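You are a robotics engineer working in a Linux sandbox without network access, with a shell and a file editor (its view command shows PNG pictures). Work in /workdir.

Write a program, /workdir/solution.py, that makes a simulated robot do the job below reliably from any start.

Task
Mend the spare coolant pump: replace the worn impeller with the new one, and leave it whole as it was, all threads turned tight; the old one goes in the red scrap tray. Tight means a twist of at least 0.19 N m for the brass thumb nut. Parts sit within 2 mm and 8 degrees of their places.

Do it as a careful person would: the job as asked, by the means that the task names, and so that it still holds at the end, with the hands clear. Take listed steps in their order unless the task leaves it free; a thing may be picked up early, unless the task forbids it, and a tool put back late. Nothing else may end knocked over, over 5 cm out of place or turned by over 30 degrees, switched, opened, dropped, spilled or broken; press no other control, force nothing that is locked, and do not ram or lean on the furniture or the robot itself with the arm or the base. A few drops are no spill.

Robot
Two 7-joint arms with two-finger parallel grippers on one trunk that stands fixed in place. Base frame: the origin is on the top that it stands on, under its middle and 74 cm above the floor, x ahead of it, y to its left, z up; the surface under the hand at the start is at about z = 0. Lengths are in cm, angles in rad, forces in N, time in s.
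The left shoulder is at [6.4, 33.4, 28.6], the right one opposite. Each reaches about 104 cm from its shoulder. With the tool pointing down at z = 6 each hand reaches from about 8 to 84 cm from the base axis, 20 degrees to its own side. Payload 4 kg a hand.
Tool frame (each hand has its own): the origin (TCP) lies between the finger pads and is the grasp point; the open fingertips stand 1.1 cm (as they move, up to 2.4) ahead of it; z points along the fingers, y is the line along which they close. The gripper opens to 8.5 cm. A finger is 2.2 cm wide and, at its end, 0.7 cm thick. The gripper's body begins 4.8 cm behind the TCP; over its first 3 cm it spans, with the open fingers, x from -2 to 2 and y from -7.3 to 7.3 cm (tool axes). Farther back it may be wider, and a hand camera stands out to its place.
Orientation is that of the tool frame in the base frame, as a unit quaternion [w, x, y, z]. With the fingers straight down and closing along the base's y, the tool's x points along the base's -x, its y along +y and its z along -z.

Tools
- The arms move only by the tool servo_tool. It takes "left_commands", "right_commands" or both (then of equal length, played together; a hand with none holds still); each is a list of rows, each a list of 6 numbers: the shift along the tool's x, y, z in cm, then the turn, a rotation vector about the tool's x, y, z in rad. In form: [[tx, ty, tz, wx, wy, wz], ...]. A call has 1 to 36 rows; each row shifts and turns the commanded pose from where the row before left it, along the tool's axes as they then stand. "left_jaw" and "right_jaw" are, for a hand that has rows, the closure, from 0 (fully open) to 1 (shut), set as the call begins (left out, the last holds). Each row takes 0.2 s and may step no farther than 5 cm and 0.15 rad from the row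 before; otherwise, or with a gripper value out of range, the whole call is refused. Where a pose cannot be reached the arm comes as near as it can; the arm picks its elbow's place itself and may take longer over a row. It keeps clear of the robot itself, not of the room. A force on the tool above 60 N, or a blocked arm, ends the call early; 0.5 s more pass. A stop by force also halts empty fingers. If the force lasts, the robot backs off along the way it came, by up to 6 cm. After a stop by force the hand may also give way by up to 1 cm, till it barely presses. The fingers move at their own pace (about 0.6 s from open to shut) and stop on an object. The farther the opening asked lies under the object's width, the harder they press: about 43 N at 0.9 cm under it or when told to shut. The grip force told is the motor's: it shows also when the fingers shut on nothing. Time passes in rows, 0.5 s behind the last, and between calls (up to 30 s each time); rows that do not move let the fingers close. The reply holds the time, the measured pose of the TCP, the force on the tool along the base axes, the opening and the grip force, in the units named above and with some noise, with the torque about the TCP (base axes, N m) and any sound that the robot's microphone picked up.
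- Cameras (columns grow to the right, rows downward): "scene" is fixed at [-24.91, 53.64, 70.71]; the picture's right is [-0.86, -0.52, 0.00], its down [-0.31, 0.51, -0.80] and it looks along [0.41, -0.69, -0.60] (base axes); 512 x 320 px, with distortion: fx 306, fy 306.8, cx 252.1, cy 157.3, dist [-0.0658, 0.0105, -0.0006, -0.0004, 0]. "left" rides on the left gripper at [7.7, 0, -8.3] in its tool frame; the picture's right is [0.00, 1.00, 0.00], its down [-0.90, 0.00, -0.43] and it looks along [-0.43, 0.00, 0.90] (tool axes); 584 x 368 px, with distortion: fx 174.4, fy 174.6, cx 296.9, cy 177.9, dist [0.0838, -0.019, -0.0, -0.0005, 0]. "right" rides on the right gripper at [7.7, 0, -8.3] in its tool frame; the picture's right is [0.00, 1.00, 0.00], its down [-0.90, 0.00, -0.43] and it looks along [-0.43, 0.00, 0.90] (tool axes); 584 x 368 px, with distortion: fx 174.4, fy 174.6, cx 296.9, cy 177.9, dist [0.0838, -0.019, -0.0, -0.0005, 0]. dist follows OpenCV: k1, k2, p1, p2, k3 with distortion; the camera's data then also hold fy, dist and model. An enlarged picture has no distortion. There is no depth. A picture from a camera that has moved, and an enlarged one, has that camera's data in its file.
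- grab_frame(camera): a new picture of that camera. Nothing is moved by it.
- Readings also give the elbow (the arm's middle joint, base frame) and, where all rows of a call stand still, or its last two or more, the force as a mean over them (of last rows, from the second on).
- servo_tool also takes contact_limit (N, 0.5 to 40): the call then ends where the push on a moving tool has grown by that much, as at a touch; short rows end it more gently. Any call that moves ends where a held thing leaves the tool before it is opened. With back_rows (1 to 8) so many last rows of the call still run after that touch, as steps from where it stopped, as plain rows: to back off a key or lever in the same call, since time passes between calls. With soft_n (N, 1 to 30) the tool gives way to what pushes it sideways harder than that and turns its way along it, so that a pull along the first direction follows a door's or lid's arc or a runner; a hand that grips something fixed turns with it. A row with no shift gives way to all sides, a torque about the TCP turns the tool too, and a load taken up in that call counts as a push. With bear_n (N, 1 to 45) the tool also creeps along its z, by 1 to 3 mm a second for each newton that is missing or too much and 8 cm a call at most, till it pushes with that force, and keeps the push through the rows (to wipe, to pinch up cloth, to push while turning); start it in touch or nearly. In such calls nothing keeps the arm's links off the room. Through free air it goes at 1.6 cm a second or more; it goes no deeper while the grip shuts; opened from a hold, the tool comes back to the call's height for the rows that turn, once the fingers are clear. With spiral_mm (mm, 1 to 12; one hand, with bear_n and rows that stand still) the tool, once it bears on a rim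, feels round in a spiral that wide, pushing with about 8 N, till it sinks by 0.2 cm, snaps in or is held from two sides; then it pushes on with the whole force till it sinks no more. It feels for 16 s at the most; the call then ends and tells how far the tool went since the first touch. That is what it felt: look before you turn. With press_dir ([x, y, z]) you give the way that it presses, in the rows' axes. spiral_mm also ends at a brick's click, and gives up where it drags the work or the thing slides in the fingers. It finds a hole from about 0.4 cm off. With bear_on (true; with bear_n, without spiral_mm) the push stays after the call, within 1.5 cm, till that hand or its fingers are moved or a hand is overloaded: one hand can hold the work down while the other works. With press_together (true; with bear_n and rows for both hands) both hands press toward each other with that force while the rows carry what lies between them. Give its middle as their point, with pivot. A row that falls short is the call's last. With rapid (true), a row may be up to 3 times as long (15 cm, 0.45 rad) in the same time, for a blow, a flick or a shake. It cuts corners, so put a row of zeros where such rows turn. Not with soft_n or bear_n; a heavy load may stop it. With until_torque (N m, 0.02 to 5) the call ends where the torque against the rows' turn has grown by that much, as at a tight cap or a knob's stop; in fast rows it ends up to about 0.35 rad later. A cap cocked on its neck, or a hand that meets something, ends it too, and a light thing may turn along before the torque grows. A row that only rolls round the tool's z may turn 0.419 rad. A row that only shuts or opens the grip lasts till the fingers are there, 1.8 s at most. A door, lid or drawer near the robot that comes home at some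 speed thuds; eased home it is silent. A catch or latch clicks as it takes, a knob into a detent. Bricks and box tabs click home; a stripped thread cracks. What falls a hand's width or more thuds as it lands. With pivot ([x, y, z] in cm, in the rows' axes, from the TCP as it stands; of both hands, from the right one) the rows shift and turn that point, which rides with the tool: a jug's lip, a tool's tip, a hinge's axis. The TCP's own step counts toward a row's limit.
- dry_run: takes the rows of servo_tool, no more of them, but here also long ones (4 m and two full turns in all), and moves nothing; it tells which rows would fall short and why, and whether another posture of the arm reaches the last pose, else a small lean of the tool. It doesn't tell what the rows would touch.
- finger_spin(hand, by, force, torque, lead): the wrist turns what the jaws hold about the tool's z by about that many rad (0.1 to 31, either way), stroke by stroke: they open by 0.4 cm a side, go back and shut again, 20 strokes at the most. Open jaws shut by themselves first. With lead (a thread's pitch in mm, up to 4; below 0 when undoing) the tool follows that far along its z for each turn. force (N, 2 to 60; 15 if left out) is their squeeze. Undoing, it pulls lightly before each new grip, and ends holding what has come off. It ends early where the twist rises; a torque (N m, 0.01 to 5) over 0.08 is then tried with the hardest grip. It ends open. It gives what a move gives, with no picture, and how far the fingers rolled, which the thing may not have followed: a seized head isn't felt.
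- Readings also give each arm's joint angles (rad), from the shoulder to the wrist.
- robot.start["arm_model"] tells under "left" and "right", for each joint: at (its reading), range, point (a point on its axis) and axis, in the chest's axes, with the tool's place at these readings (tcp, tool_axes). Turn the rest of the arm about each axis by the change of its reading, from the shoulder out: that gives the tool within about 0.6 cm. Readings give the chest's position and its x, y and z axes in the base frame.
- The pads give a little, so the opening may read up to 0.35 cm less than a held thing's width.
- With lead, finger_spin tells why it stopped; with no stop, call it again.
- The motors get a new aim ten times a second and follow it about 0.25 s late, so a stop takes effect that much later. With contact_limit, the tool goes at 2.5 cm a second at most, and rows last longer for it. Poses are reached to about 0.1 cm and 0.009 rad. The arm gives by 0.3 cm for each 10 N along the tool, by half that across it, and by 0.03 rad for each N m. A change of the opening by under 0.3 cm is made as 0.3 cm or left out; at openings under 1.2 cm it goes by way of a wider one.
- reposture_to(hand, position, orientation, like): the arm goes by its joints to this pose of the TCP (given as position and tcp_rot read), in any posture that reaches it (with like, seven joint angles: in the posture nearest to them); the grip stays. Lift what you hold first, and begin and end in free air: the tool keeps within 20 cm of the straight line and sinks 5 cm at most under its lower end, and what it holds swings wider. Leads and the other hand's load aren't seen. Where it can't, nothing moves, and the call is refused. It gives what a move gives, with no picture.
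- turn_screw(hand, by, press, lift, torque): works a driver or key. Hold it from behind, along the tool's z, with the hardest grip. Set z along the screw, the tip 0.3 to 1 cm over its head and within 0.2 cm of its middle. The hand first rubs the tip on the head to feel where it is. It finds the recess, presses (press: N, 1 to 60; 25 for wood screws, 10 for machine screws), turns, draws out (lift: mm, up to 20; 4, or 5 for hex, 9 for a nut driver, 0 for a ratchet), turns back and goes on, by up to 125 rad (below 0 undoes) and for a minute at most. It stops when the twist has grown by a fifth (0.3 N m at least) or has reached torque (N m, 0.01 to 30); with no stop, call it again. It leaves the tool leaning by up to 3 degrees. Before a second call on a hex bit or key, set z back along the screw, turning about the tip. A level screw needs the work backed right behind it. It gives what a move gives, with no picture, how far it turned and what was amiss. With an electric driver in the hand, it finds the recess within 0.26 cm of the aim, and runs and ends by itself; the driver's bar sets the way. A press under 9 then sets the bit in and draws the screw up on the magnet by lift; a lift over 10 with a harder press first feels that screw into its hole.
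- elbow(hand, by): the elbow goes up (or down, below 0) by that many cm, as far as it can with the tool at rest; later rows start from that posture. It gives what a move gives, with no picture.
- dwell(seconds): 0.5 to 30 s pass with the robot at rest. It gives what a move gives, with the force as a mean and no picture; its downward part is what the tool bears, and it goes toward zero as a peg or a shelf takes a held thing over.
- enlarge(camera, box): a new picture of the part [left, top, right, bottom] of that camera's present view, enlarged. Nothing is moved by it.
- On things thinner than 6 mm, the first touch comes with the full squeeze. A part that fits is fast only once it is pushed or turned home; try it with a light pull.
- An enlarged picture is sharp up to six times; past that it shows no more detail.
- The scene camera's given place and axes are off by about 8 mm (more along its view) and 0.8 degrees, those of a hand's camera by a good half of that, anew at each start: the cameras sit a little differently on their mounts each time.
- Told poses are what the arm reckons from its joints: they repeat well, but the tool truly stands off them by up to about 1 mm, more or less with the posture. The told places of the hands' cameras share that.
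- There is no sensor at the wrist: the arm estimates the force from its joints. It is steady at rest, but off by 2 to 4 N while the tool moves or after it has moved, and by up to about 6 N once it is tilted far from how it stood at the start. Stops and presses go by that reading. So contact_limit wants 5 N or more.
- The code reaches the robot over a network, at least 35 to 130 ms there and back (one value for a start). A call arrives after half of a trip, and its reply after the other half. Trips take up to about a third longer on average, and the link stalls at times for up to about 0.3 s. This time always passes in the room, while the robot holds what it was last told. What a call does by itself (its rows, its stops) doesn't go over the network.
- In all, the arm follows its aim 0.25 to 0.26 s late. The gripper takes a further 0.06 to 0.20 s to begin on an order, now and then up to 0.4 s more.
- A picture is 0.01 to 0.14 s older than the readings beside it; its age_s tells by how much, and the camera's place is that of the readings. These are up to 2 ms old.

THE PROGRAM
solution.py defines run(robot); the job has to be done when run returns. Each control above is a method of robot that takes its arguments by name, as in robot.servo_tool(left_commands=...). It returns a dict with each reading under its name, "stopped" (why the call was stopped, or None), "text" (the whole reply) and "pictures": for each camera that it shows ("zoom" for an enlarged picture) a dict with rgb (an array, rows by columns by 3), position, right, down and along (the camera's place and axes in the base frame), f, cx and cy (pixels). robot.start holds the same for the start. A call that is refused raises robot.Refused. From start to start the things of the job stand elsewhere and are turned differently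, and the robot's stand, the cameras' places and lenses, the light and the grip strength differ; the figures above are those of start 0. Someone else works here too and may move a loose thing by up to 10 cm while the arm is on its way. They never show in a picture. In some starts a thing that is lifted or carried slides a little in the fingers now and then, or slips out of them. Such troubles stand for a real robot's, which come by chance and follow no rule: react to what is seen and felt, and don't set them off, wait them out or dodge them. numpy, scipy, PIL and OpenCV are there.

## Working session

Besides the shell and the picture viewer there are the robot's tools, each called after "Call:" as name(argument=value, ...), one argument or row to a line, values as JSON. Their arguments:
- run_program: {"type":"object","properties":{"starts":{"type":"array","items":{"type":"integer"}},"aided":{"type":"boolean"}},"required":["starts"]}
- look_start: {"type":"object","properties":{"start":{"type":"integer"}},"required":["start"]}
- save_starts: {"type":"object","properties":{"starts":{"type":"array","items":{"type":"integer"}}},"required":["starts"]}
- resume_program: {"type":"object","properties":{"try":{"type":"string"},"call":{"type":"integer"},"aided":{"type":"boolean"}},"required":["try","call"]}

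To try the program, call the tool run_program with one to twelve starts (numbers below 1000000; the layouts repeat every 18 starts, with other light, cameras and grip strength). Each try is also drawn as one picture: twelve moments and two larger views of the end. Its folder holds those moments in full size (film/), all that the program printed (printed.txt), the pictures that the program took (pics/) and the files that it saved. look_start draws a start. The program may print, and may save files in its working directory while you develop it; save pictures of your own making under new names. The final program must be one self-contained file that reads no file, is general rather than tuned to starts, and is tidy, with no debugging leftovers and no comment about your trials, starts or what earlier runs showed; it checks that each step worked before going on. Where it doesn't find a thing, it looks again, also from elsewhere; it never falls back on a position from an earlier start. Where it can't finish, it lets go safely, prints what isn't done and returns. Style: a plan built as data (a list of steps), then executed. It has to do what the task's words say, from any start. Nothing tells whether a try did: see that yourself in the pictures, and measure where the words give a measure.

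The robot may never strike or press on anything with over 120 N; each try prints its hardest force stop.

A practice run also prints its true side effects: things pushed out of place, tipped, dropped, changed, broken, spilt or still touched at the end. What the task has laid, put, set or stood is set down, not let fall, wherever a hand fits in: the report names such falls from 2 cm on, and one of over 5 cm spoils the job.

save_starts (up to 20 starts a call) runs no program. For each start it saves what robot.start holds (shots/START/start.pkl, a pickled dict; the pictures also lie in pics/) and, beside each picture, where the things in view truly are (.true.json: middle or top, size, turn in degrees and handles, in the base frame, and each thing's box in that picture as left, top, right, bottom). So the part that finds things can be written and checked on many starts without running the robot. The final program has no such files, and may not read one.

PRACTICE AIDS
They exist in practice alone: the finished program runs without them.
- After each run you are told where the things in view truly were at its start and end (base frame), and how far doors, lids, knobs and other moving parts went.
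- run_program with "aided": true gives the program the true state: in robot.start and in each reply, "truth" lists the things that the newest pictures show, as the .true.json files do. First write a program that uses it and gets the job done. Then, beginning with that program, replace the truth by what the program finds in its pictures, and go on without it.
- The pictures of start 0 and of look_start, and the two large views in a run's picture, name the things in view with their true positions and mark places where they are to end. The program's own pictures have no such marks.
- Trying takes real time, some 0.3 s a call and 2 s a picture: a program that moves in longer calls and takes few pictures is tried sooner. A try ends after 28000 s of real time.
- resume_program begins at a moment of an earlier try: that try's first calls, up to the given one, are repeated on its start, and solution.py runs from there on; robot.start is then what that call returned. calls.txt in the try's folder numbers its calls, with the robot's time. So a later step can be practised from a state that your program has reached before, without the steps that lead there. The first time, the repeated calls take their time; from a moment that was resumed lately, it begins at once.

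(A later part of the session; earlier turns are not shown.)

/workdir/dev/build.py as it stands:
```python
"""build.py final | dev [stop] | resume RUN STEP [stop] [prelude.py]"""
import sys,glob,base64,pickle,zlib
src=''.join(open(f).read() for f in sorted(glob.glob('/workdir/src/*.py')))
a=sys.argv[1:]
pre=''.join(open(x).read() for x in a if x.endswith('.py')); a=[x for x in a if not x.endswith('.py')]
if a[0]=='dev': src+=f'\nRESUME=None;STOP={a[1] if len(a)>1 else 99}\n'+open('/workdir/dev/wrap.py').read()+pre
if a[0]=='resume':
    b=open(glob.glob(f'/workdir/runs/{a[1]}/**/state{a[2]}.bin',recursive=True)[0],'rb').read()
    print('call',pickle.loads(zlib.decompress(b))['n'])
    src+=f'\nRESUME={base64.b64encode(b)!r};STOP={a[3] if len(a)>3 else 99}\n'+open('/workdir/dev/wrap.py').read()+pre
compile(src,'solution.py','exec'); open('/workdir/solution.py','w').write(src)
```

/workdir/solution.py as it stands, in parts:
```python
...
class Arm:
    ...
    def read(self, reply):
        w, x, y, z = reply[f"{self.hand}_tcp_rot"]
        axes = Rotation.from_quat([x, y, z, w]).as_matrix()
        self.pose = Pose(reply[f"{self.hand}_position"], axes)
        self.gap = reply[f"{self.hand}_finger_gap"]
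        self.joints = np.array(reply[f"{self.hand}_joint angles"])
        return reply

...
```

```bash
cd /workdir; cat src/d_arm.py src/e_bench.py
```

```text
# -------------------------------------------------------------------------------------- arms

UPPER_ARM, FOREARM, WRIST_TO_TCP = 42.1, 31.4, 31.0
FULL_GAP, PAD = 8.5, 1.1
MOST_ROWS = 36


def box(xs, ys, zs):
    return np.array([[x, y, z] for x in xs for y in ys for z in zs], float)


def fingertip(gap):
    """How far the fingertips stand ahead of the TCP."""
    return 2.38 - 1.2 * (abs(gap) / FULL_GAP) ** 2.5


def finger_boxes(gap):
    """Corners, in the tool's frame, of boxes round what the camera sees of the gripper."""
    tip, half = fingertip(gap), gap / 2
    boxes = [box((-2, 2.2), (-4.5, 4.5), (-6, -4.5))]
    for side in ([1, 1, 1], [1, -1, 1]):
        boxes += [box((-1.15, 1.15), (half - 0.03, half + 1.3), (tip - 3.9, tip)) * side,
                  box((-2, 2), (half - 0.3, half + 3.4), (tip - 5.5, tip - 3.5)) * side,
                  box((-2, 2), (half / 2 - 0.5, 7.4), (-6, tip - 5)) * side]
    return boxes


def hand_spheres(gap):
    """Middles and radii, in the tool's frame, of spheres that fill the hand and its camera."""
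    tip, half = fingertip(gap), gap / 2
    paired = [(x, half + 0.35, tip - h, 0.4) for x in (-0.75, 0, 0.75) for h in (0.4, 1.1)]
    paired += [(0, half + 0.4, 0.1, 1.1), (0, half + 1.5, -2.4, 1.7), (0, 5, -7, 1.6),
               (0, half / 2 + 3.2, -4.6, 1.6), (0, 2, -7.5, 2.5), (5.5, 2.5, -15, 2.2)]
    single = [(-3.8, 0, -9.3, 2.0), (-3.8, 0, -11.2, 2.0), (8, 0, -9.8, 2.0), (5.5, 0, -15, 2.2),
              (0, 0, -WRIST_TO_TCP, 5.2)] + [(0, 0, -h, 3.9) for h in (12, 16, 20, 24, 28)]
    return np.vstack([paired, np.multiply(paired, [1, -1, 1, 1]), single])


def row_between(start, end):
    step = start.inverse() * end
    return [float(v) for v in np.r_[step.p, turn_vector(step.R)]]


def between(start, end, share):
    return Pose(start.p + share * (end.p - start.p),
                start.R @ turn(share * turn_vector(start.R.T @ end.R)))


class Arm:
    def __init__(self, robot, hand):
        self.robot, self.hand = robot, hand
        self.model = robot.start["arm_model"][hand]
        self.chest = Pose(robot.start["chest position"], np.transpose(robot.start["chest axes"]))
        self.shoulder = self.chest(self.model["point"][0][:2] + self.model["point"][1][2:])
        self.read(robot.start)
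        self.aim, self.facing = self.pose, np.inf
        self.picture = robot.start["pictures"][hand]
        axes = np.column_stack([self.picture[k] for k in ("right", "down", "along")])
        self.mount = self.pose.inverse() * Pose(self.picture["position"], axes)

    def read(self, reply):
        w, x, y, z = reply[f"{self.hand}_tcp_rot"]
        axes = Rotation.from_quat([x, y, z, w]).as_matrix()
        self.pose = Pose(reply[f"{self.hand}_position"], axes)
        self.gap = reply[f"{self.hand}_finger_gap"]
        self.joints = np.array(reply[f"{self.hand}_joint angles"])
        return reply

    def rest(self):
        self.read(self.robot.dwell(seconds=0.5))

    def move(self, *poses, step=3.5, twist=0.14, gap=None, wait=0, **options):
        """Go through poses, after wait rows at rest; returns why it was stopped, or None."""
        scatter = length(self.aim.p - self.pose.p) < 0.35
        path = [between(self.pose, self.aim, 0.5 * scatter)] * (wait + 1)
        for end in poses:
            start = path[-1]
            whole = row_between(start, end)
            count = int(max(length(whole[:3]) / step, length(whole[3:]) / twist)) + 1
            path += [between(start, end, (k + 1) / count) for k in range(count)]
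        rows = [row_between(a, b) for a, b in zip(path, path[1:])]
        if gap is not None:
            options[f"{self.hand}_jaw"] = float(np.clip(1 - gap / FULL_GAP, 0, 1))
        for first in range(0, len(rows), MOST_ROWS):
            options[f"{self.hand}_commands"] = rows[first:first + MOST_ROWS]
            stopped = self.read(self.robot.servo_tool(**options))["stopped"]
            if stopped:
                self.aim = self.pose
                return stopped
        self.aim = path[-1]
        return None

    def set_gap(self, gap):
        self.move(gap=gap, wait=1)

    def can_follow(self, poses):
        """How many of these poses the arm gets to before it would fall short."""
        rows = [row_between(a, b) for a, b in zip([self.pose, *poses], poses)]
        text = self.robot.dry_run(**{f"{self.hand}_commands": rows})["text"]
        short = re.search(r"fall short: rows? (\d+)", text)
        return int(short.group(1)) - 1 if short else len(poses)

    def outward(self, pose):
        return bearing(pose([0, 0, -WRIST_TO_TCP]) - self.shoulder)

    def roll(self, pose):
        """How far the last joint is from the middle of its range."""
        return wrap(pose.yaw - self.outward(pose))

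    def sweep(self, corners, step):
        """Poses along a way, turning so that the last joint never has to pass its stop."""
        way = corners[:1]
        for start, end in zip(corners, corners[1:]):
            swing = (self.roll(end) - self.roll(start)
                     + wrap(self.outward(end) - self.outward(start)))
            count = int(max(length(end.p - start.p) / step, abs(swing) / 0.13)) + 1
            way += [between(start, end.swung(-swing), share).swung(share * swing)
                    for share in np.arange(1, count + 1) / count]
        return way

    def spheres(self, pose, gap):
        """Spheres that fill hand and forearm at a pose, or None if it is out of reach."""
        wrist = pose([0, 0, -WRIST_TO_TCP])
        span = length(wrist - self.shoulder)
        off_the_walls = -22 < wrist[0] < 50 and abs(wrist[1]) < 52
        if not (25.5 < span < 71.5 and off_the_walls and abs(self.roll(pose)) < 2.8):
            return None
        rise = (np.arcsin((wrist[2] - self.shoulder[2]) / span)
                + np.arccos((UPPER_ARM ** 2 + span ** 2 - FOREARM ** 2) / (2 * UPPER_ARM * span)))
        upper_arm = np.cos(rise) * heading(self.outward(pose)) + np.sin(rise) * UP
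        elbow = self.shoulder + UPPER_ARM * upper_arm
        if (wrist - elbow) @ pose.R[:, 2] < FOREARM * np.cos(1.95):
            return None
        hand = hand_spheres(gap)
        forearm = [np.r_[wrist + share * (elbow - wrist), 4.6] for share in (0.2, 0.4, 0.6, 0.8)]
        return np.vstack([np.column_stack([pose(hand[:, :3]), hand[:, 3]]), forearm])

    def pose_at(self, joints):
        pose = self.chest
        for axis, point, change in zip(self.model["axis"], self.model["point"],
                                       joints - np.array(self.model["at"])):
            spin = turn(np.array(axis) * change)
            pose = pose * Pose(point - spin @ point, spin)
        return pose * Pose(self.model["tcp"], np.transpose(self.model["tool_axes"]))

    def facing_for(self, point):
        side = np.sign(self.shoulder[1])
        return side * np.clip(side * bearing(point - self.shoulder), -1.9, 1.0)

    def stand_clear(self, point):
        """Raise the hand, turn the shoulder's narrow side to a point and lean away from it."""
        sign, side = self.model["axis"][0][2], np.sign(self.shoulder[1])
        facing = self.facing = self.facing_for(point)
        goal = np.array([sign * facing, -0.25, sign * (facing - 0.2 * side), 0.65, 0, 1.9,
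                         self.joints[6]])
        for share in (1.0, 0.5, 1.0, 0.3, 0.5, 1.0):
            if np.abs(goal - self.joints).max() < 0.25:
                break
            joints = self.joints + share * (goal - self.joints)
            pose = self.pose_at(joints)
            x, y, z, w = Rotation.from_matrix(pose.R).as_quat().tolist()
            with suppress(self.robot.Refused):
                self.read(self.robot.reposture_to(hand=self.hand, position=pose.p.tolist(),
                                                  orientation=[w, x, y, z], like=joints.tolist()))

    def look_wide(self):
        picture = self.robot.grab_frame(camera=self.hand)["pictures"][self.hand]
        return View(picture, self.pose, self.mount, self.gap)

    def look_at(self, points):
        """An enlarged picture, taken at rest, that holds these points."""
        self.rest()
        lens = Lens(self.picture, self.pose * self.mount)
        pixels = lens.project(points)
        half = lens.size / 2 * np.clip((np.ptp(pixels, axis=0) / lens.size).max(), 1 / 6, 0.9)
        middle = np.clip((pixels.min(0) + pixels.max(0)) / 2, half, lens.size - half)
        frame = [int(round(v)) for v in np.r_[middle - half, middle + half]]
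        picture = self.robot.enlarge(camera=self.hand, box=frame)["pictures"]["zoom"]
        return View(picture, self.pose, self.mount, self.gap)


# ------------------------------------------------------------------------------------- bench
# A solid is an upright prism round a level line: its two ends, a radius and the top's height.

def solid(start, end, radius, top):
    return [start[0], start[1], end[0], end[1], radius, top]


def fence(pose, half, radius, top):
    corners = pose(np.multiply([[1, 1, 0], [-1, 1, 0], [-1, -1, 0], [1, -1, 0]], half))
    return [solid(a, b, radius, top) for a, b in zip(corners, np.roll(corners, 1, 0))]


def pump_solids(pump):
    """The bare pump: flange, outlet, shaft pin, studs and base plate."""
    bars = (((STUD_OFFSET, 0, 0), 1.4), ((3.5, 0, 0), 2.6), ((0, 0, 0), 4.5), ((0, 6, 0), 1.1))
    pins = ((-STUD_OFFSET, STUD_TOP), (0, PIN_TOP), (STUD_OFFSET, STUD_TOP))
    return ([solid(pump(end), pump(np.negative(end)), radius, COVER_SEAT) for end, radius in bars]
            + [solid(pump([x, 0, 0]), pump([x, 0, 0]), 0.3, top) for x, top in pins]
            + fence(pump, [5.2, 5.2, 0], 1.3, 1.4))


def part_solids(part, pose):
    tops = [(pose([x, 0, top]), radius) for x, radius, top in part.discs]
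    return [solid(top, top, radius, top[2]) for top, radius in tops]


def robot_solids(arms):
    foot = [solid((-10, 0), (5, 0), 3.2, 10.6), solid((0, 0), (0, 0), 5.5, 8)]
    mast = [solid((1 - 0.24 * z, 0), (1 - 0.24 * z, 0), 2.2, z + 6) for z in range(10, 70, 8)]
    return foot + mast + [solid(arm.shoulder, arm.shoulder, 4.8, 45) for arm in arms]


def level_distances(points, solids):
    solids = np.asarray(solids, float)
    line = solids[:, 2:4] - solids[:, :2]
    offset = points[..., None, :2] - solids[:, :2]
    share = np.clip((offset * line).sum(-1) / ((line ** 2).sum(-1) + 1e-9), 0, 1)
    return length(offset - share[..., None] * line) - solids[:, 4]


def clearance(spheres, solids):
    """The least distance between any of the spheres and any of the solids."""
    if not solids:
        return np.inf
    aside = level_distances(spheres, solids)
    above = spheres[:, 2:3] - np.asarray(solids)[:, 5]
    distance = (np.hypot(np.maximum(aside, 0), np.maximum(above, 0))
                + np.minimum(np.maximum(aside, above), 0))
    return (distance - spheres[:, 3:]).min()


class BenchMap:
    """Which cells of the bench top were last seen as bare wood."""
    CELL = 0.5

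    def __init__(self):
        xs, ys = np.arange(-30, 60, self.CELL), np.arange(-75, 75, self.CELL)
        self.cells = np.stack(np.meshgrid(xs, ys, 0.0, indexing="ij"), -1)[:, :, 0]
        self.bare = np.zeros(self.cells.shape[:2], bool)
        self.covered = np.zeros_like(self.bare)
        self.top = np.zeros_like(self.bare)
        self.wood = None

    def index(self, points):
        steps = np.round((points[..., :2] - self.cells[0, 0, :2]) / self.CELL).astype(int)
        return tuple(np.moveaxis(np.clip(steps, 0, np.array(self.bare.shape) - 1), -1, 0))

    def depth(self, mask):
        """How far each cell lies inside a mask."""
        steps = cv2.distanceTransform(np.pad(np.uint8(mask), 1), cv2.DIST_L2, 5)
        return steps[1:-1, 1:-1] * self.CELL

    def update(self, view, solids, load=None):
        """Take in a wide picture, leaving out what known solids or the hand's load hide."""
        in_sight = cv2.erode(view.open, np.ones((9, 9), np.uint8)) & view.clear_of(solids, 0.7)
        if load is not None:
            view.blank(in_sight, load)
        pixels = view.project(self.cells)
        steep = length(self.cells - view.camera.p) < 2.2 * view.camera.p[2]
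        seen = (view.sample(np.float32(in_sight), pixels) > 0.99) & steep
        known = self.bare if self.bare.any() else length(self.cells - [12, 0, 0]) < 18
        if (seen & known).sum() > 200:
            self.wood = np.median(view.sample(view.chroma(), pixels)[seen & known], axis=0)
        wood = cv2.medianBlur(np.uint8(view.colours(self.wood)["wood"]), 3)
        wood = view.sample(np.float32(wood), pixels) > 0.5
        self.bare = np.where(seen, wood, self.bare)
        self.covered = np.where(seen, ~wood, self.covered)
        count, labels = cv2.connectedComponents(np.uint8(self.depth(self.bare) > 1.6))
        wide = np.isin(labels, [k for k in range(1, count) if (labels == k).sum() > 150])
        wide = self.bare & (self.depth(~wide) < 2.2)
        if wide.any():
            outline = cv2.convexHull(cv2.findNonZero(np.uint8(wide | self.top)))
            self.top = cv2.fillConvexPoly(np.uint8(self.top), outline, 1) > 0

    def strangers(self, known):
        """Solids over large things on the bench that are none of the known ones."""
        inside = self.depth((self.depth(~(self.covered & self.top)) < 1.2) & self.top)
        cells, inside = self.cells[::4, ::4], inside[::4, ::4]
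        found = (inside > 4) & (inside < 8) & (level_distances(cells, known).min(-1) > 6.5)
        return [solid(cell, cell, deep, min(27, 5 * deep))
                for cell, deep in zip(cells[found], inside[found])]
```

```bash
cd /workdir; cat src/f_place.py
```

```text
# --------------------------------------------------------------------------------- workplace

TRAVEL, HOVER = 21.0, 4.0
OVER_PARTS, OVER_STUDS = 4.8, STUD_TOP + 1.0
HUB = Pose([20, 0, 28], tool_axes(0))
YAWS = np.arange(-180, 180, 15) * DEG
LEANS = np.arange(-60, 46, 7.5) * DEG
ON_A_LEVEL = (1, 1, 0.05, 0.003, 0.003, 0.15)


class Workplace:
    """What is known of the bench, and how the working arm moves and looks about over it."""

    def __init__(self, robot):
        self.arms = [Arm(robot, hand) for hand in ("left", "right")]
        self.arm, self.other = sorted(self.arms, key=lambda arm: abs(arm.pose.p[1]))
        self.parts, self.bench, self.strangers = pump_parts(), BenchMap(), []
        self.pump = self.tray = None
        self.load = self.held = None    # the part in the fingers and its pose in the tool's frame
        self.failures, self.dice = 0, np.random.default_rng(0)

    @property
    def pace(self):
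        return 2.2 if self.load else 3.4

    def seat(self, part):
        return self.pump * Pose(part.seat)

    def on_seat(self, part):
        if part.lost or part.pose.tilt > 0.12:
            return False
        off = part.pose(part.height * UP) - self.seat(part)(part.height * UP)
        return length(off[:2]) < 0.3 and abs(off[2]) < (0.3 if part.period else 0.8)

    def things(self, but=None):
        """Solids of the known things; leaving out a seated part leaves out the whole pump."""
        with_pump = but is not self.pump and not (but and self.on_seat(but))
        solids = robot_solids(self.arms) + (pump_solids(self.pump) if with_pump else [])
        if self.tray:
            solids += fence(self.tray, TRAY_HALF, 0.3, TRAY_RIM)
        for part in self.parts.values():
            if not (part.lost or part in (but, self.load) or self.on_seat(part) and not with_pump):
                solids += part_solids(part, part.pose)
        return solids

    def room(self, poses, gap, but=None):
        """How far hand, forearm and load stay from everything at these poses."""
        spheres = [self.arm.spheres(pose, gap) for pose in poses]
        if any(s is None for s in spheres):
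            return -np.inf
        for pose in poses if self.load else ():
            spheres += [np.r_[(pose * self.held)([x, 0, r]), r] for x, r, _ in self.load.discs]
        return clearance(np.vstack(spheres), self.things(but) + self.strangers)

    def ranked(self, options, gap, but=None):
        """Of pairs of a tool pose and its cost, the poses that leave room, the best first.

        After failures the costs are shaken up, so that the same thing is not tried for ever.
        """
        costs = {}
        for pose, cost in options:
            room = self.room([pose.shifted(z * UP) for z in (0, 3, 7)], gap, but)
            if room > 0.05:
                costs[pose] = (cost + max(0, 2.5 - room) + self.failures * self.dice.random()
                               + 3 * max(0, abs(self.arm.roll(pose)) - 2.0))
        return sorted(costs, key=costs.get)

    def off_pump(self, pose):
        return length(((pose * self.held).p - self.pump.p)[:2]) if self.load else np.inf

    def carried_at(self, pose, height):
        """A pose, raised until the load is at least this high."""
        lowest = self.load.corners(pose * self.held, 0)[:, 2].min()
        return pose.shifted(max(0, height - lowest) * UP)

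    def exits(self, pose, toward):
        """Poses for free travel that lie a clear, straight move from a pose, the best first.

        A load is kept low and leaves the pump by a short way. Else the hand goes straight up,
        or it slants away from the idle arm or toward its own shoulder.
        """
        ends, gap = [], self.arm.gap
        if self.off_pump(pose) < 7 and pose.p[2] > STUD_TOP:
            off = (pose * self.held).at_height(0).p - self.pump.p
            out = bearing(off + 2 * heading(bearing(toward.p - self.pump.p)))
            ends = [pose.shifted((8 + self.load.breadth) * heading(out + aside) - off)
                    for aside in (0, -0.5, 0.5)]
        elif self.load:
            ends = [self.carried_at(pose, height) for height in (OVER_PARTS, OVER_STUDS)]
        top = pose.at_height(max(pose.p[2], TRAVEL))
        inward = heading(bearing(self.arm.shoulder - pose.p))
        ends += [top, top.shifted(5 * heading(bearing(pose.p - self.other.shoulder)))]
        ends += [top.shifted(d * inward).swung(-0.012 * d * self.arm.roll(pose)) for d in (5, 12)]
        least, shares = min(self.room([pose], gap) - 0.2, 0.3), np.linspace(0.1, 0.9, 9)
        return [end for end in ends if self.room([end], gap) > 0
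                and self.room([between(pose, end, share) for share in shares], gap) >= least]

    def detours(self, start, end):
        """Lists of corners that a way between two poses in free air may take."""
        hub = HUB.at_height(max(start.p[2], end.p[2], HUB.p[2]))
        detours = [[], [Pose(start.p, end.R)], [Pose(end.p, start.R)], [hub],
                   [Pose(hub.p, start.R), Pose(hub.p, end.R)],
                   [start.at_height(36), end.at_height(36)]]
        if self.load:
            middle = between(start, end, 0.5).p
            detours += [[Pose(self.pump.p + 13 * heading(side) + middle[2] * UP, axes)]
                        for side in (bearing(middle - self.pump.p), 0) for axes in (start.R, end.R)]
        return detours

    def is_clear(self, way):
        """Whether a way keeps its distance from everything and takes no load over the pump."""
        ends = [way[0], way[-1]]
        least = np.clip(self.room(ends, self.arm.gap) - 0.2, 0, 1.0 if self.load else 1.5)
        return (min(map(self.off_pump, way)) >= min(9, *map(self.off_pump, ends)) - 1
                and self.room(way, self.arm.gap) >= least)

    def route(self, goal, then):
        """A short, clear way to a goal that the arm can follow, and on to the pose then."""
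        here, options, blocked = self.arm.pose, [], set()
        if length((here.p - goal.p)[:2]) < 1.5 and length(row_between(here, goal)[3:]) < 0.2:
            return [goal] if self.arm.can_follow([goal, then]) == 2 else None
        for (i, start), (j, end) in product(enumerate(self.exits(here, goal)),
                                            enumerate(self.exits(goal, here))):
            for vias in self.detours(start, end):
                legs = np.diff([pose.p for pose in (here, start, *vias, end, goal)], axis=0)
                options.append((length(legs).sum() + 5 * (i + j) + len(vias), start, vias, end))
        for _, start, vias, end in sorted(options, key=lambda option: option[0]):
            way = self.arm.sweep([start, *vias, end], self.pace)[:-1] + [end]
            if blocked.isdisjoint(way) and self.is_clear(way):
                checks = [*way[:-1:len(way) // 30 + 1], end, goal, then]
                count = self.arm.can_follow(checks)
                if count == len(checks):
                    return way + [goal]
                blocked.add(checks[count])
                if len(blocked) > 9 or blocked & {goal, then}:
                    break
        return None

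    def move(self, *poses, **options):
        """Move the arm, and notice if its load is lost on the way."""
        stopped = self.arm.move(*poses, **options)
        self.check_load(stopped)
        return stopped

    def check_load(self, stopped=None):
        if self.load and ("left the tool" in str(stopped) or self.arm.gap < self.load.width - 0.5):
            part, self.load = self.load, None
            part.pose, part.lost, part.tumbled = self.arm.pose * self.held, True, True
            raise Trouble(f"the {part.name} slipped out of the fingers")

    def go_above(self, poses, above, gap=None):
        """Travel to a height above an early one of the poses that the arm gets to; returns it."""
        for rank in np.unique(np.int32(np.geomspace(1, len(poses) + 0.5, 20))) if poses else ():
            pose = poses[rank - 1]
            way = self.route(pose.shifted(above * UP), pose)
            if way:
                stopped = self.move(*way, gap=gap, step=self.pace)
                if stopped or length(self.arm.pose.p - way[-1].p) > 1:
                    raise Trouble("the arm did not get where it was sent")
                return pose
        raise OutOfReach("the arm finds no way there")

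    def go_to_view(self, place, yaw=0.0):
        """Bring the hand near a place and a yaw, for a look."""
        nearer = HUB.at_height(max(place[2], TRAVEL)).p - place
        options = [(Pose(place + share * nearer, tool_axes(y)),
                    3 * abs(wrap(y - yaw)) + 0.6 * share * length(nearer))
                   for y in YAWS for share in (0, 0.2, 0.5, 0.8)]
        options = [(pose, cost) for pose, cost in options if self.room([pose], self.arm.gap) > 1
                   and clearance(self.arm.spheres(pose, self.arm.gap), self.strangers) > 4]
        self.go_above(self.ranked(options, self.arm.gap), 0)

    def go_round(self, place):
        """Bring the hand near a place, for a look from another side."""
        self.go_to_view(place, self.arm.pose.yaw - np.copysign(1.6, self.arm.roll(self.arm.pose)))

    def glance(self):
        """A wide picture, which also goes into the map of the bench."""
        view = self.arm.look_wide()
        load = self.load.corners(self.arm.pose * self.held, 0.5) if self.load else None
        self.bench.update(view, self.things(), load)
        return view

    def look_for(self, name, detect, near=None):
        """Look from one place after another until detect finds the thing."""
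        side = np.sign(self.other.shoulder[1])
        views = [((24, 8 * side, 42), 0), ((20, 22 * side, 36), 0), ((20, -8 * side, 36), 0),
                 ((14, 8 * side, 40), 2.2 * side), ((22, 36 * side, 36), 1.2 * side)]
        if near is not None:
            views[:0] = [((near[0], near[1] + aside * side, 27), yaw * side)
                         for aside, yaw in ((0, 0), (0, 3.0), (-18, 1.6), (5, 1.6))]
        for place, yaw in views:
            with suppress(OutOfReach):
                self.go_to_view(np.array(place, float), yaw)
                found = detect(self.glance())
                if found:
                    return found
        raise Trouble(f"the {name} is nowhere to be seen")

    def patches(self, view, colour, z, least, most):
        """Places of the patches of a colour that have a fitting area and are no known part."""
        known = [solid for part in self.parts.values() if part.colour == colour and not part.lost
                 for solid in part_solids(part, part.pose)]
        found = view.blobs(view.colours(self.bench.wood)[colour] & view.clear_of(known, 0.2), z)
        return [place for place, area in found if least < area < most and length(place) < 85]

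    def detect_pump(self, view):
        for place in sorted(self.patches(view, "green", 7, 6, 150), key=length)[:4]:
            zoom = [self.arm.look_at(place + box((-11, 11), (-11, 11), (6,)))]
            guesses = [upright(place - 7 * UP, yaw) for yaw in np.arange(0, 180, 3) * DEG]
            fits = [locate(zoom, closed_pump_edges, [rough.swung(a * DEG) for a in range(-4, 5)],
                           1.0, (1, 1, 1, 0.01, 0.01, 0.05))
                    for rough in search(zoom, pump_outline, guesses, 7, 0.3)]
            pose, support = max(fits, key=lambda fit: fit[1])
            if support > 0.6:
                away = bearing(pose.p - self.arm.shoulder)
                return upright(pose.at_height(0).p, away + wrap(pose.yaw - away, np.pi))
        return None

    def detect_tray(self, view):
        for place in self.patches(view, "red", 1.5, 40, 400):
            guesses = [upright(place - 1.5 * UP, yaw) for yaw in np.arange(0, 180, 5) * DEG]
            pose, support = locate([view], tray_edges, guesses, 5, ON_A_LEVEL)
            if support > 0.5:
                return pose
        return None

    def detect_part(self, view, part):
        area, last = np.pi * part.radius * part.breadth, part.pose or self.pump
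        from_wood = self.bench.depth(~self.bench.bare)
        places = [place for place
                  in self.patches(view, part.colour, part.height / 3, 0.3 * area, 2.5 * area)
                  if from_wood[self.bench.index(place)] < part.breadth + 3
                  or length(place - [self.pump.p, self.tray.p]).min() < 10]
        if part.tumbled:
            on_top = self.patches(view, part.colour, PIN_TOP, 0.3 * area, 2.5 * area)
            places += [place for place in on_top
                       if length((place - self.pump.p)[:2]) < 7 + part.radius]
            if length((last.p - self.seat(part).p)[:2]) < 4:
                places.append(self.seat(part).at_height(PIN_TOP).p)
        for place in sorted(places, key=lambda place: length((place - last.p)[:2]))[:5]:
            if part.tumbled:
                pose = self.examine(part, place)
            else:
                if self.failures:
                    self.go_to_view(place + 15 * UP, self.arm.pose.yaw)
                pose = self.inspect(part, upright(place * [1, 1, 0], last.yaw), 2, part.period / 2)
            if pose and all(other.lost or length(other.pose.p - pose.p) > 1
                            for other in self.parts.values() if other.colour == part.colour):
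                return pose
        return None

    def inspect(self, part, guess, reach, swing=0.1):
        """An upright part's pose from a close look near a guess, or None if it is not there."""
        view = self.arm.look_at(part.corners(guess, reach))
        turns = np.arange(-swing, swing + 0.01, 0.05) if part.period else [0]
        guesses = [guess.swung(angle) for angle in turns]
        pose, support = locate([view], part.edges_at(guess), guesses, reach, ON_A_LEVEL)
        return upright(pose.at_height(guess.p[2]).p, pose.yaw) if support > 0.55 else None

    def examine(self, part, place):
        """The pose of a part that may lie any way up near a place, or None if it is not there."""
        def recognise(views, middles, least):
            pose, support = any_way_up(views, part, middles)
            body = pose(ring(0.7 * part.breadth, 0.4, 24)[:, :3])
            tint = max(view.share_of(part.colour, self.bench.wood, body) for view in views)
            return pose if support > least and tint > 0.3 else None

        slope = self.arm.pose(self.arm.mount.p) - place
        low, high = (-2.4, 2.5) if place[2] > 5 else (0, 1.3 + part.breadth)
        middles = place + np.outer(np.arange(low, high, 0.4), slope / slope[2])
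        frame = (middles[:, None] + (part.radius + 1) * box((-1, 1), (-1, 1), [0])).reshape(-1, 3)
        if not recognise([self.arm.look_at(frame)], middles[1::3], 0.5):
            return None
        self.go_to_view(place + 9 * UP, self.arm.pose.yaw)
        views = [self.arm.look_at(frame)]
        self.go_round(place + 9 * UP)
        views.append(self.arm.look_at(frame))
        common_colour = part.colour in ("white", "grey")
        return recognise(views, middles, 0.6 if common_colour else 0.52)

    def find(self, part):
        if part.lost:
            part.pose = self.look_for(part.name, lambda view: self.detect_part(view, part),
                                      part.pose and part.pose.p)
            part.lost = False
        if part.tumbled and self.on_seat(part):
            part.pose, part.tumbled = self.seat(part).at_height(part.pose.p[2]), False
        elif part.tumbled and part.pose.tilt < 0.2 and part.pose.p[2] < 0.22:
            part.pose, part.tumbled = upright(part.pose.at_height(0).p, part.pose.yaw), False

    def calibrate(self):
        """Fit the camera's mount and the pump's place to pictures taken from several sides."""
        side, shots, seen = np.sign(self.other.shoulder[1]), [], self.pump
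        for x, z, yaw in ((0, 30, 0), (STUD_OFFSET, 20, 0), (0, 19, -0.5), (-STUD_OFFSET, 19, 0),
                          (-STUD_OFFSET, 20, 1.3), (-2, 20, 2.6), (-2, 30, 2.6)):
            with suppress(OutOfReach):
                self.go_to_view(self.pump([x, 0, z]), side * yaw)
                view = self.arm.look_at(seen(box((-8, 8), (-3, 3), (NUT_SEAT, 14.5))))
                guesses = [seen.shifted(rise * UP) for rise in (-0.7, 0, 0.7)]
                pose, support = locate([view], closed_pump_edges, guesses, 1.8,
                                       (1, 1, 1, 0.01, 0.01, 0.03))
                if support > 0.62:
                    seen = pose
                    shots.append((view, view.match(closed_pump_edges, pose, 1.5)))
        if len(shots) < 5:
            raise Trouble("too few pictures show the pump")

        def solution(x):
            return (self.arm.mount * Pose(0.5 * x[:3], turn(0.008 * x[3:6])),
                    self.pump * upright([x[6], x[7], 0], 0.03 * x[8]))

        def misfits(x):
            mount, pump = solution(x)
            errors = [x]
            for (view, (*matches, weight, _)), play in zip(shots, x[9:].reshape(-1, 6)):
                view.camera = view.tool * Pose(0.04 * play[:3], turn(0.0015 * play[3:])) * mount
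                errors.append(weight * view.misfit(matches, pump))
            return np.concatenate(errors)

        self.arm.mount, self.pump = solution(least_squares(misfits, np.zeros(9 + 6 * len(shots))).x)

    def free_spots(self, part, taken=()):
        """Poses on bare bench where a part can lie, with their costs, the best first.

        A good one is near and roomy, and for a round part it is far from the bench's edge.
        """
        bench, spots = self.bench, []
        cells = bench.cells[::3, ::3].reshape(-1, 3)
        reach = length((cells - self.arm.shoulder)[:, :2])
        handy = (reach > 27) & (reach < 68) & (length(cells - self.pump.p) < 35)
        cells, reach = cells[handy], reach[handy]
        free = np.minimum(bench.depth(~bench.covered),
                          level_distances(bench.cells, self.things() + list(taken)).min(-1))
        from_edge = bench.depth(bench.top)
        free = np.where(bench.bare, np.minimum(free, from_edge), 0)
        tall = [solid for solid in self.things() + self.strangers if solid[5] > 6]
        seat = self.seat(part).at_height(0).p
        lines = seat + np.linspace(0, 1, 20)[:, None, None] * (cells - seat)
        over_things = sum((level_distances(lines, solids).min(-1) < part.breadth + 0.5).mean(0)
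                          for solids in (self.things(), tall))
        awkward = ((0.15 + 0.2 * over_things) * length(cells - seat)
                   + 0.1 * np.maximum(0, reach - 62)
                   + 0.5 * np.maximum(0, 9 - level_distances(cells, tall).min(-1))
                   + 0.3 * np.maximum(0, 20 - length((cells - self.other.shoulder)[:, :2]))
                   + 0.2 * np.maximum(0, -cells[:, 0])
                   + 0.7 * np.maximum(0, 9 - from_edge[bench.index(cells)]) * (not part.period))
        for angle in np.arange(-90, 90, 30) * DEG if part.radius > part.breadth else [0]:
            along = heading(self.pump.yaw + angle)
            margin = np.min([free[bench.index(cells + x * along)] - r for x, r, _ in part.discs], 0)
            costs = awkward + np.maximum(0, 5 - margin) + 0.6 * abs(angle)
            spots += [(costs[k], k, bearing(along)) for k in np.flatnonzero(margin > 1.5)]
        spots, chosen = sorted(spots), []
        while spots and len(chosen) < 25:
            cost, best, yaw = spots[0]
            chosen.append((upright(cells[best], yaw), cost))
            spots = [spot for spot in spots if length(cells[spot[1]] - cells[best]) > 2.5]
        return chosen
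```

```bash
cd /workdir; cat src/g_job.py src/h_plan.py
```

```text
# --------------------------------------------------------------------------------------- job

TOUCH, PRESS, TIGHT = 8, 27, 0.27


class Job(Workplace):
    """The steps of the repair. Each can be begun again after it has raised Trouble."""

    def find_pump(self):
        """Find the pump, choose the arm that reaches it best and have the other stand clear."""
        self.pump = self.look_for("pump", self.detect_pump)
        self.arm, self.other = sorted(
            self.arms, key=lambda arm: abs(length((arm.shoulder - self.pump.p)[:2]) - 50))
        self.note_closed_pump()
        self.other.stand_clear(self.pump.p)

    def survey(self):
        self.tray = self.look_for("scrap tray", self.detect_tray)
        self.bench.covered[:] = False
        self.glance()
        self.strangers = self.bench.strangers(self.things())

    def measure_pump(self):
        self.calibrate()
        self.note_closed_pump()

    def note_closed_pump(self):
        for part in self.parts.values():
            if part.name != "new impeller":
                part.pose, part.lost = self.seat(part), False

    def make_way(self, place):
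        """Turn the idle arm out of the way of work near it; returns whether it had to turn."""
        swing = abs(self.other.facing_for(place) - self.other.facing)
        needed = length((place - self.other.shoulder)[:2]) < 18.5 and swing > 0.3
        if needed:
            self.stand_back()
            self.other.stand_clear(place)
        return needed

    def hover(self, poses, above, gap=None):
        """Go above one of the poses, having the idle arm make way if need be."""
        try:
            return self.go_above(poses, above, gap)
        except OutOfReach:
            if not (poses and self.make_way(poses[0].p)):
                raise
            return self.go_above(poses, above, gap)

    def grips(self, part, leans):
        """Grips of a part, the best first; one of the cover has to suit its seat as well."""
        axis, grips = part.pose.R[:, 2], []
        for yaw in YAWS + bearing(axis):
            askew = abs(axis @ heading(yaw + np.pi / 2))
            if askew < 0.2:
                grips += [(part.grip(yaw, lean), 5 * askew) for lean in leans]
            if part.tumbled and (askew < 0.6 or part.name == "cap"):
                cost = askew + 3 * np.sin(2 * np.arcsin(min(askew, 1)))
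                grips += [(part.grip(yaw) * Pose(shift), cost + abs(shift[0]) - 3 * shift[2])
                          for shift in box((-0.7, 0, 0.7), [0], (0, -0.35, -0.7))]
        options = []
        for grip, cost in grips:
            relative = part.pose.inverse() * grip
            cost += 0.3 * abs(grip.yaw) + 3 * (np.pi - relative.tilt)
            if part.name == "cover":
                seated = self.seat(part) * relative
                cramped = self.room([seated], part.opening, self.pump) < 2
                cost += 0.5 * abs(seated.yaw) + 10 * cramped
            options.append((grip, cost))
        return self.ranked(options, part.opening, part)

    def approach(self, part, leans):
        """Hover over a part, following it if it has been moved; returns the pose for the grip."""
        for _ in range(6):
            self.find(part)
            grip = self.hover(self.grips(part, leans), HOVER, part.opening)
            if self.on_seat(part) or part.tumbled:
                return grip
            seen = self.inspect(part, part.pose, 1.6)
            part.lost = not seen
            if seen:
                shift, part.pose = seen.p - part.pose.p, seen
                if length(shift) < 0.25:
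                    return grip.shifted(shift)
        raise Trouble(f"the {part.name} is not where it was seen")

    def lower_to(self, goal, step, slack):
        """Go down until a touch; one that comes too early may be noise and is tried once more."""
        for _ in range(2):
            self.move(goal, step=step, contact_limit=TOUCH)
            if length(self.arm.pose.p - goal.p) < slack:
                return True
        return False

    def lower_round(self, part, grip):
        if not self.lower_to(grip, 0.45, 0.3):
            part.lost = part.tumbled = True
            raise Trouble(f"the fingers did not get down round the {part.name}")

    def check_grip(self, part):
        if abs(self.arm.gap - part.width) > 0.35:
            part.lost = part.tumbled = True
            raise Trouble(f"the fingers did not close on the {part.name}")

    def take(self, part, leans=LEANS):
        grip = self.approach(part, leans)
        self.lower_round(part, grip)
        self.arm.set_gap(0)
        self.check_grip(part)
        self.load, self.held = part, self.arm.pose.inverse() * part.pose
        self.lift()

    def lift(self):
        """Lift the load free. One that has shifted may hang low over the studs, and goes higher."""
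        on_pump = self.off_pump(self.arm.pose) < 9 and self.arm.pose.p[2] > IMPELLER_SEAT
        self.move(self.carried_at(self.arm.pose.shifted(UP), on_pump * OVER_STUDS), step=0.4)
        if on_pump and not self.measure_load(0.4):
            self.move(self.arm.pose.shifted((self.load.height - self.load.hold) * UP), step=0.3)

    def let_go(self):
        part, self.load = self.load, None
        self.arm.set_gap(part.opening)
        part.pose = self.arm.pose * self.held
        self.move(self.arm.pose.shifted(HOVER * UP), step=1.5)

    def set_down(self, goal, level):
        """Lower the load to the tool pose goal until it touches, let go and see where it lies."""
        part = self.load
        self.lower_to(goal.shifted(-0.8 * UP), 0.22, 1.8)
        self.let_go()
        guess = upright(part.pose.at_height(level).p, part.pose.yaw)
        seen = not part.tumbled and self.inspect(part, guess, 1.5, 0.3)
        part.pose, part.lost, part.tumbled = seen or part.pose, not seen, not seen

    def righted(self):
        """The load's axes at the lean that stands it upright, or else lays it on its side."""
        x, y, z = self.held.R[:, 2]
        leans = np.array([0, -1, 1, -2, 2]) * np.pi / 2 - np.arctan2(x, -z) * (abs(y) < 0.7)
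        lean = next(lean for lean in leans if LEANS[0] - 0.03 < lean < LEANS[-1] + 0.03)
        return tool_axes(0, lean) @ self.held.R

    def easy_to_take(self, part, pose):
        """Whether the hand will have room for its next grip of a part that lies at this pose."""
        grips = [part.grip(bearing(pose.R[:, 2]) + side, lean * np.sin(pose.tilt), pose)
                 for side, lean in ((0, LEANS[-2]), (np.pi, LEANS[1]))]
        return any(self.room([grip, grip.at_height(TRAVEL)], part.opening) > 1.5 for grip in grips)

    def lay_aside(self):
        part, cover = self.load, self.parts["cover"]
        for _ in range(4):
            kept = self.free_spots(cover)[:1] if part is not cover and self.on_seat(cover) else []
            options = []
            for spot, cost in self.free_spots(part, part_solids(cover, kept[0][0]) if kept else []):
                lying = part.resting(spot.p, self.righted())
                for angle in (0, np.pi) if part is cover else YAWS[::2]:
                    pose = lying.swung(spot.yaw + angle - lying.yaw, spot.p)
                    tool, hard = pose * self.held.inverse(), not self.easy_to_take(part, pose)
                    options.append((tool, cost + 0.4 * abs(tool.yaw) + 5 * hard))
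            goal = self.go_above(self.ranked(options, part.opening), OVER_PARTS)
            self.glance()
            distances = level_distances(self.bench.cells, part_solids(part, goal * self.held))
            if (self.bench.covered & (distances.min(-1) < 1.2)).sum() < 4:
                return self.set_down(goal, 0)
        raise Trouble(f"there is no free place for the {part.name}")

    def put_on_bench(self, part):
        """See that a part stands upright on the bench, turning it over in stages if need be."""
        for _ in range(6):
            self.find(part)
            if part.pose.p[2] < 5 and not part.tumbled:
                return
            self.take(part, (0,) if self.on_seat(part) else LEANS)
            self.lay_aside()
        raise Trouble(f"the {part.name} does not stand on the bench")

    def in_tray(self, part):
        middle = self.tray.inverse()(part.pose(part.height / 2 * UP))
        return not part.lost and (np.abs(middle) < TRAY_HALF + [-1.3, -1.3, 2.3]).all()

    def scrap(self, part):
        self.find(part)
        if self.in_tray(part) and self.failures > 5:
            return
        self.take(part, (0,) if self.on_seat(part) else LEANS)
        for _ in range(4):
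            options = []
            for spot in box((-3, 0, 3), (-1.5, 0, 1.5), (TRAY_FLOOR,)):
                for lean in LEANS:
                    lying = part.resting(self.tray(spot), tool_axes(0, lean) @ self.held.R)
                    cost = 6 * np.sin(lying.tilt) + 0.15 * length(spot)
                    options += [(lying.swung(yaw, self.tray(spot)) * self.held.inverse(),
                                 cost + 0.2 * abs(yaw)) for yaw in YAWS[::2] if cost < 3.6]
            goal = self.go_above(self.ranked(options, part.opening), OVER_PARTS + 1)
            before = self.tray
            self.tray = (self.detect_tray(self.glance())
                         or self.look_for("scrap tray", self.detect_tray, before.p))
            swing = wrap(self.tray.yaw - before.yaw, np.pi)
            if length(self.tray.p - before.p) < 0.8 and abs(swing) < 0.1:
                break
        self.set_down(self.go_above([goal], OVER_PARTS), TRAY_FLOOR)
        self.tray = self.look_for("scrap tray", self.detect_tray, self.arm.pose.p)
        self.find(part)
        if not self.in_tray(part):
            raise Trouble(f"the {part.name} is not in the tray")

    def wrist_room(self, nut):
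        """The lean and the longest run of yaws at which the hand has room round a nut's stud."""
        seat = self.seat(nut)
        yaws = bearing(seat.p - self.arm.shoulder) + np.arange(-150, 151, 10) * DEG
        for lean in (0, 0.17, 0.3):
            runs = [[]]
            for yaw in yaws:
                if self.room([nut.grip(yaw, lean, seat)], nut.opening, self.pump) > 1.2:
                    runs[-1].append(yaw)
                else:
                    runs.append([])
            run = max(runs, key=len)
            if len(run) > 7:
                return lean, sorted(sorted(run, key=lambda yaw: abs(yaw - yaws.mean()))[:24])
        raise OutOfReach(f"there is no room to turn the {nut.name}")

    def stroke_ends(self, nut, yaws):
        """How far the hand, where it is, can swing clockwise and counterclockwise round a nut."""
        swings = np.array(yaws) - np.mean(yaws) - wrap(self.arm.pose.yaw - np.mean(yaws))
        ends = []
        for way in (np.r_[0, swings[swings < 0][::-1]], np.r_[0, swings[swings > 0]]):
            poses = [self.arm.pose.swung(angle, self.seat(nut).p) for angle in way]
            count = min(self.arm.can_follow([pose.shifted(z * UP) for pose in poses])
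                        for z in (0, 7))
            ends.append(way[-1] if count == len(way) else way[max(count - 2, 0)])
        if ends[1] - ends[0] < 0.6:
            raise OutOfReach(f"there is no room to turn the {nut.name}")
        return ends

    def swing(self, nut, grip, start, end, shut, pace=0.25, pull=0.0, **options):
        """Swing round a nut, open or turning it; grip is the pose at no swing, on the tight nut.

        Returns the angle that was reached and whether the twist stopped the hand.
        """
        seat = self.seat(nut).p

        def rise(angle):
            lead = shut * PITCH * (angle - start) / (2 * np.pi)
            return np.clip(nut.pose.p[2] - seat[2] + lead, 0, THREAD_TURNS * PITCH)

        poses, pace = [], pace if grip.tilt > 3.1 else min(pace, 0.14)
        for share in np.linspace(0, 1, int(abs(end - start) / pace) + 2)[1:]:
            angle = start + share * (end - start)
            poses.append(grip.swung(angle, seat).shifted((rise(angle) + share * pull) * UP))
        stopped = self.move(*poses, twist=0.4, gap=0 if shut else nut.opening, wait=2, rapid=True,
                            **options)
        middle = (start + end) / 2
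        reached = middle + wrap(self.arm.pose.yaw - grip.yaw - middle)
        nut.pose = nut.pose.at_height(seat[2] + rise(reached))
        if shut:
            self.check_grip(nut)
        if stopped and "torque" not in stopped:
            raise Trouble(f"the hand was stopped while turning the {nut.name}")
        return reached, bool(stopped)

    def reach_nut(self, nut):
        """Put the open fingers round a nut on its stud; returns the grip and the stroke's ends."""
        self.make_way(nut.pose.p)
        lean, yaws = self.wrist_room(nut)
        options = [(nut.grip(yaw, lean), 0.3 * abs(wrap(yaw))) for yaw in yaws[3:-1]]
        grip = self.go_above(self.ranked(options, nut.opening, nut), HOVER, nut.opening)
        self.lower_round(nut, grip)
        return grip.shifted(self.seat(nut).p - nut.pose.p), *self.stroke_ends(nut, yaws)

    def unscrew(self, nut):
        self.find(nut)
        if not self.on_seat(nut):
            return self.put_on_bench(nut)
        grip, low, high = self.reach_nut(nut)
        left = 2 * np.pi * (THREAD_TURNS + 0.2 - (nut.pose.p[2] - NUT_SEAT) / PITCH)
        angle = 0
        while left > -2 * np.pi * THREAD_TURNS:
            left -= high - low
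            self.swing(nut, grip, angle, low, shut=False)
            angle, _ = self.swing(nut, grip, low, high, shut=True, pull=0.3 * (left < 0))
            if left < 0 and self.comes_off(nut, grip):
                self.lay_aside()
                return self.put_on_bench(nut)
        raise Trouble(f"the {nut.name} does not come off")

    def comes_off(self, nut, grip):
        """Pull lightly at the gripped nut, and lift it off if it is free."""
        start = self.arm.pose
        self.load, self.held = nut, grip.inverse() * self.seat(nut)
        self.move(start.shifted(0.8 * UP), step=0.12, contact_limit=TOUCH)
        if self.arm.pose.p[2] < start.p[2] + 0.4:
            self.load = None
            self.move(start)
            return False
        self.lift()
        return True

    def measure_load(self, within):
        """See exactly how the load sits in the fingers; returns whether it is as it was gripped."""
        part = self.load
        view = self.arm.look_at(part.corners(self.arm.pose * self.held, 0.4))
        self.check_load()
        guess = self.arm.pose * self.held
        pose, support = locate([view], part.edges, [guess], 0.25,
                               (0.2, 0.2, 0.04, 0.005, 0.005, 0.05))
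        if support < 0.6 or length(pose.p - guess.p) > within:
            return False
        self.held = self.arm.pose.inverse() * pose
        return True

    def insert(self, part, depth, yaws=YAWS):
        """Bring the load over its pin or studs and down until its underside is at depth."""
        entry = self.seat(part).at_height(part.entry + 0.3)
        if part.period:
            turns = [0] if part.name == "cover" else np.arange(4) * part.period
        else:
            turns = np.array(yaws) - (entry * self.held.inverse()).yaw
        options = [entry.swung(a) * self.held.inverse() for a in turns]
        options = [(pose, 0.3 * abs(pose.yaw)) for pose in options]
        options = self.ranked(options, part.opening, self.pump)
        entry = self.hover(options, OVER_STUDS - entry.p[2]) * self.held
        if not self.measure_load(0.18 + 0.05 * self.failures):
            raise Trouble(f"the {part.name} has shifted in the fingers")
        above = entry * self.held.inverse()
        self.move(above)
        goal = above.shifted((depth - entry.p[2]) * UP)
        if not self.lower_to(goal.shifted(-0.3 * UP), 0.15, 0.55):
            self.move(wait=3, bear_n=12, spiral_mm=3, press_dir=(-UP @ self.arm.pose.R).tolist())
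        if self.arm.pose.p[2] > goal.p[2] + 0.25:
            raise Trouble(f"the {part.name} does not go down")

    def fetch(self, part, lean=0.0):
        """Take a part; one that only a strongly leaning hand reaches is first laid nearer."""
        self.put_on_bench(part)
        self.make_way(self.seat(part).p)
        try:
            self.take(part, (lean,))
        except OutOfReach:
            self.take(part)
            self.lay_aside()
            self.put_on_bench(part)
            self.take(part, (lean,))

    def check_seat(self, part, within):
        seat = self.seat(part)
        seen = self.inspect(part, seat, 0.5, 0)
        if not seen:
            self.go_round(seat.at_height(TRAVEL).p)
            seen = self.inspect(part, seat, 0.5, 0)
        if not seen or length(seen.p - seat.p) > within:
            part.lost = part.tumbled = True
            raise Trouble(f"the {part.name} is not on its seat")
        part.pose = seat

    def fit(self, part):
        self.find(part)
        if not self.on_seat(part):
            self.fetch(part)
            self.insert(part, part.seat[2])
            self.let_go()
        self.check_seat(part, 0.3)

    def press_home(self, part):
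        """Push on a part with shut fingertips."""
        self.fit(part)
        top = self.seat(part)((part.height + fingertip(0)) * UP)
        options = [(Pose(top, tool_axes(yaw)), 0.3 * abs(yaw)) for yaw in YAWS]
        touch = self.go_above(self.ranked(options, 0, self.pump), HOVER, 0)
        self.move(touch.shifted(0.8 * UP), wait=2)
        pressed = self.move(touch.shifted(-2.2 * UP), step=0.1, contact_limit=PRESS)
        proud = self.arm.pose.p[2] - top[2]
        self.move(touch.shifted(HOVER * UP))
        self.arm.set_gap(part.opening)
        if not pressed or proud > 0.35:
            raise Trouble(f"the {part.name} is not home")
        self.check_seat(part, 0.25)

    def screw_on(self, nut):
        """Start a nut and run it down tight; one that keeps failing on its stud is started anew."""
        self.find(nut)
        if self.failures == 3:
            self.unscrew(nut)
        if not self.on_seat(nut):
            lean, yaws = self.wrist_room(nut)
            self.fetch(nut, lean)
            self.insert(nut, NUT_SEAT + THREAD_TURNS * PITCH, yaws[3:-1])
            self.let_go()
            nut.pose = self.seat(nut).shifted(THREAD_TURNS * PITCH * UP)
        grip, low, high = self.reach_nut(nut)
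        angle, turned, tight = 0, 0, False
        while not tight:
            if turned > 2 * np.pi * (THREAD_TURNS + 3):
                raise Trouble(f"the {nut.name} does not get tight")
            self.swing(nut, grip, angle, high, shut=False)
            angle, snug = self.swing(nut, grip, high, low, shut=True, until_torque=TIGHT)
            turned += high - angle
            if snug or turned > 2 * np.pi * (THREAD_TURNS + 0.3):
                start = min(high, max(angle, low + 1.3))
                angle, tight = self.tighten(nut, grip, angle, max(low, start - 1.3), start)
        self.arm.set_gap(nut.opening)
        self.move(self.arm.pose.shifted(HOVER * UP), step=1.5)
        self.check_seat(nut, 0.2)

    def tighten(self, nut, grip, angle, low, high):
        """Turn until the pads slip round the nut; it is tight if three other tries stop at once."""
        limit = {"until_torque": TIGHT}
        for options in (limit, {}, limit, limit):
            self.arm.set_gap(nut.opening)
            self.swing(nut, grip, angle, high, shut=False)
            angle, stopped = self.swing(nut, grip, high, low, shut=True, pace=0.07, **options)
            if options and not (stopped and high - angle < 0.5):
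                return angle, False
        return angle, True

    def stand_back(self):
        self.go_to_view(HUB.at_height(36).p)

    def recover(self):
        """Get the hand free and empty after a step has gone wrong."""
        if self.load:
            self.lift()
            self.lay_aside()
        elif self.arm.pose.p[2] < 32:
            self.arm.set_gap(self.arm.gap + 1.3)
            self.move(self.arm.pose.shifted(5 * UP), step=0.5)

    def give_up(self):
        if self.load:
            self.move(self.arm.pose.at_height(1.5), step=0.4, contact_limit=TOUCH)
            self.let_go()
        self.stand_back()


# -------------------------------------------------------------------------------------- plan

ATTEMPTS = 8
PLAN = [
    ("find the pump", Job.find_pump),
    ("find the scrap tray and what else is on the bench", Job.survey),
    ("measure the pump's place", Job.measure_pump),
    ("find the new impeller", Job.find, "new impeller"),
    ("unscrew the near nut", Job.unscrew, "near nut"),
    ("unscrew the far nut", Job.unscrew, "far nut"),
    ("lift off the cover", Job.put_on_bench, "cover"),
    ("pull off the shaft cap", Job.put_on_bench, "cap"),
    ("put the worn impeller in the scrap tray", Job.scrap, "worn impeller"),
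    ("fit the new impeller", Job.fit, "new impeller"),
    ("put on the shaft cap", Job.fit, "cap"),
    ("press the shaft cap home", Job.press_home, "cap"),
    ("put on the cover", Job.fit, "cover"),
    ("screw the far nut tight", Job.screw_on, "far nut"),
    ("screw the near nut tight", Job.screw_on, "near nut"),
    ("take the hand clear", Job.stand_back),
]


def carry_out(job, title, action, *names):
    """Try one step until it has worked; returns whether it has."""
    for job.failures in range(ATTEMPTS):
        try:
            if job.failures:
                job.recover()
            action(job, *(job.parts[name] for name in names))
            return True
        except Exception as trouble:
            print(f"{title}: {trouble}")
    return False


def run(robot):
    job = Job(robot)
    for done, step in enumerate(PLAN):
        if not carry_out(job, *step):
            with suppress(Exception):
                job.give_up()
            print("Not done: " + "; ".join(title for title, *_ in PLAN[done:]))
            return
    print("The pump is mended.")
```

```bash
cd /workdir; python3 dev/build.py final; python3 dev/lint.py; wc solution.py; grep -n "open(\|pickle\|truth\|print(" solution.py; python3 -c "import ast;ast.parse(open('solution.py').read())"; tail -25 solution.py
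```

```text
unused []
strainer_edges {'eye'}
pump_outline {'eye'}
tray_edges {'eye'}
undefined {'trouble'}
 1642  9195 77712 solution.py
1630:            print(f"{title}: {trouble}")
1640:            print("Not done: " + "; ".join(title for title, *_ in PLAN[done:]))
1642:    print("The pump is mended.")
]


def carry_out(job, title, action, *names):
    """Try one step until it has worked; returns whether it has."""
    for job.failures in range(ATTEMPTS):
        try:
            if job.failures:
                job.recover()
            action(job, *(job.parts[name] for name in names))
            return True
        except Exception as trouble:
            print(f"{title}: {trouble}")
    return False


def run(robot):
    job = Job(robot)
    for done, step in enumerate(PLAN):
        if not carry_out(job, *step):
            with suppress(Exception):
                job.give_up()
            print("Not done: " + "; ".join(title for title, *_ in PLAN[done:]))
            return
    print("The pump is mended.")
```

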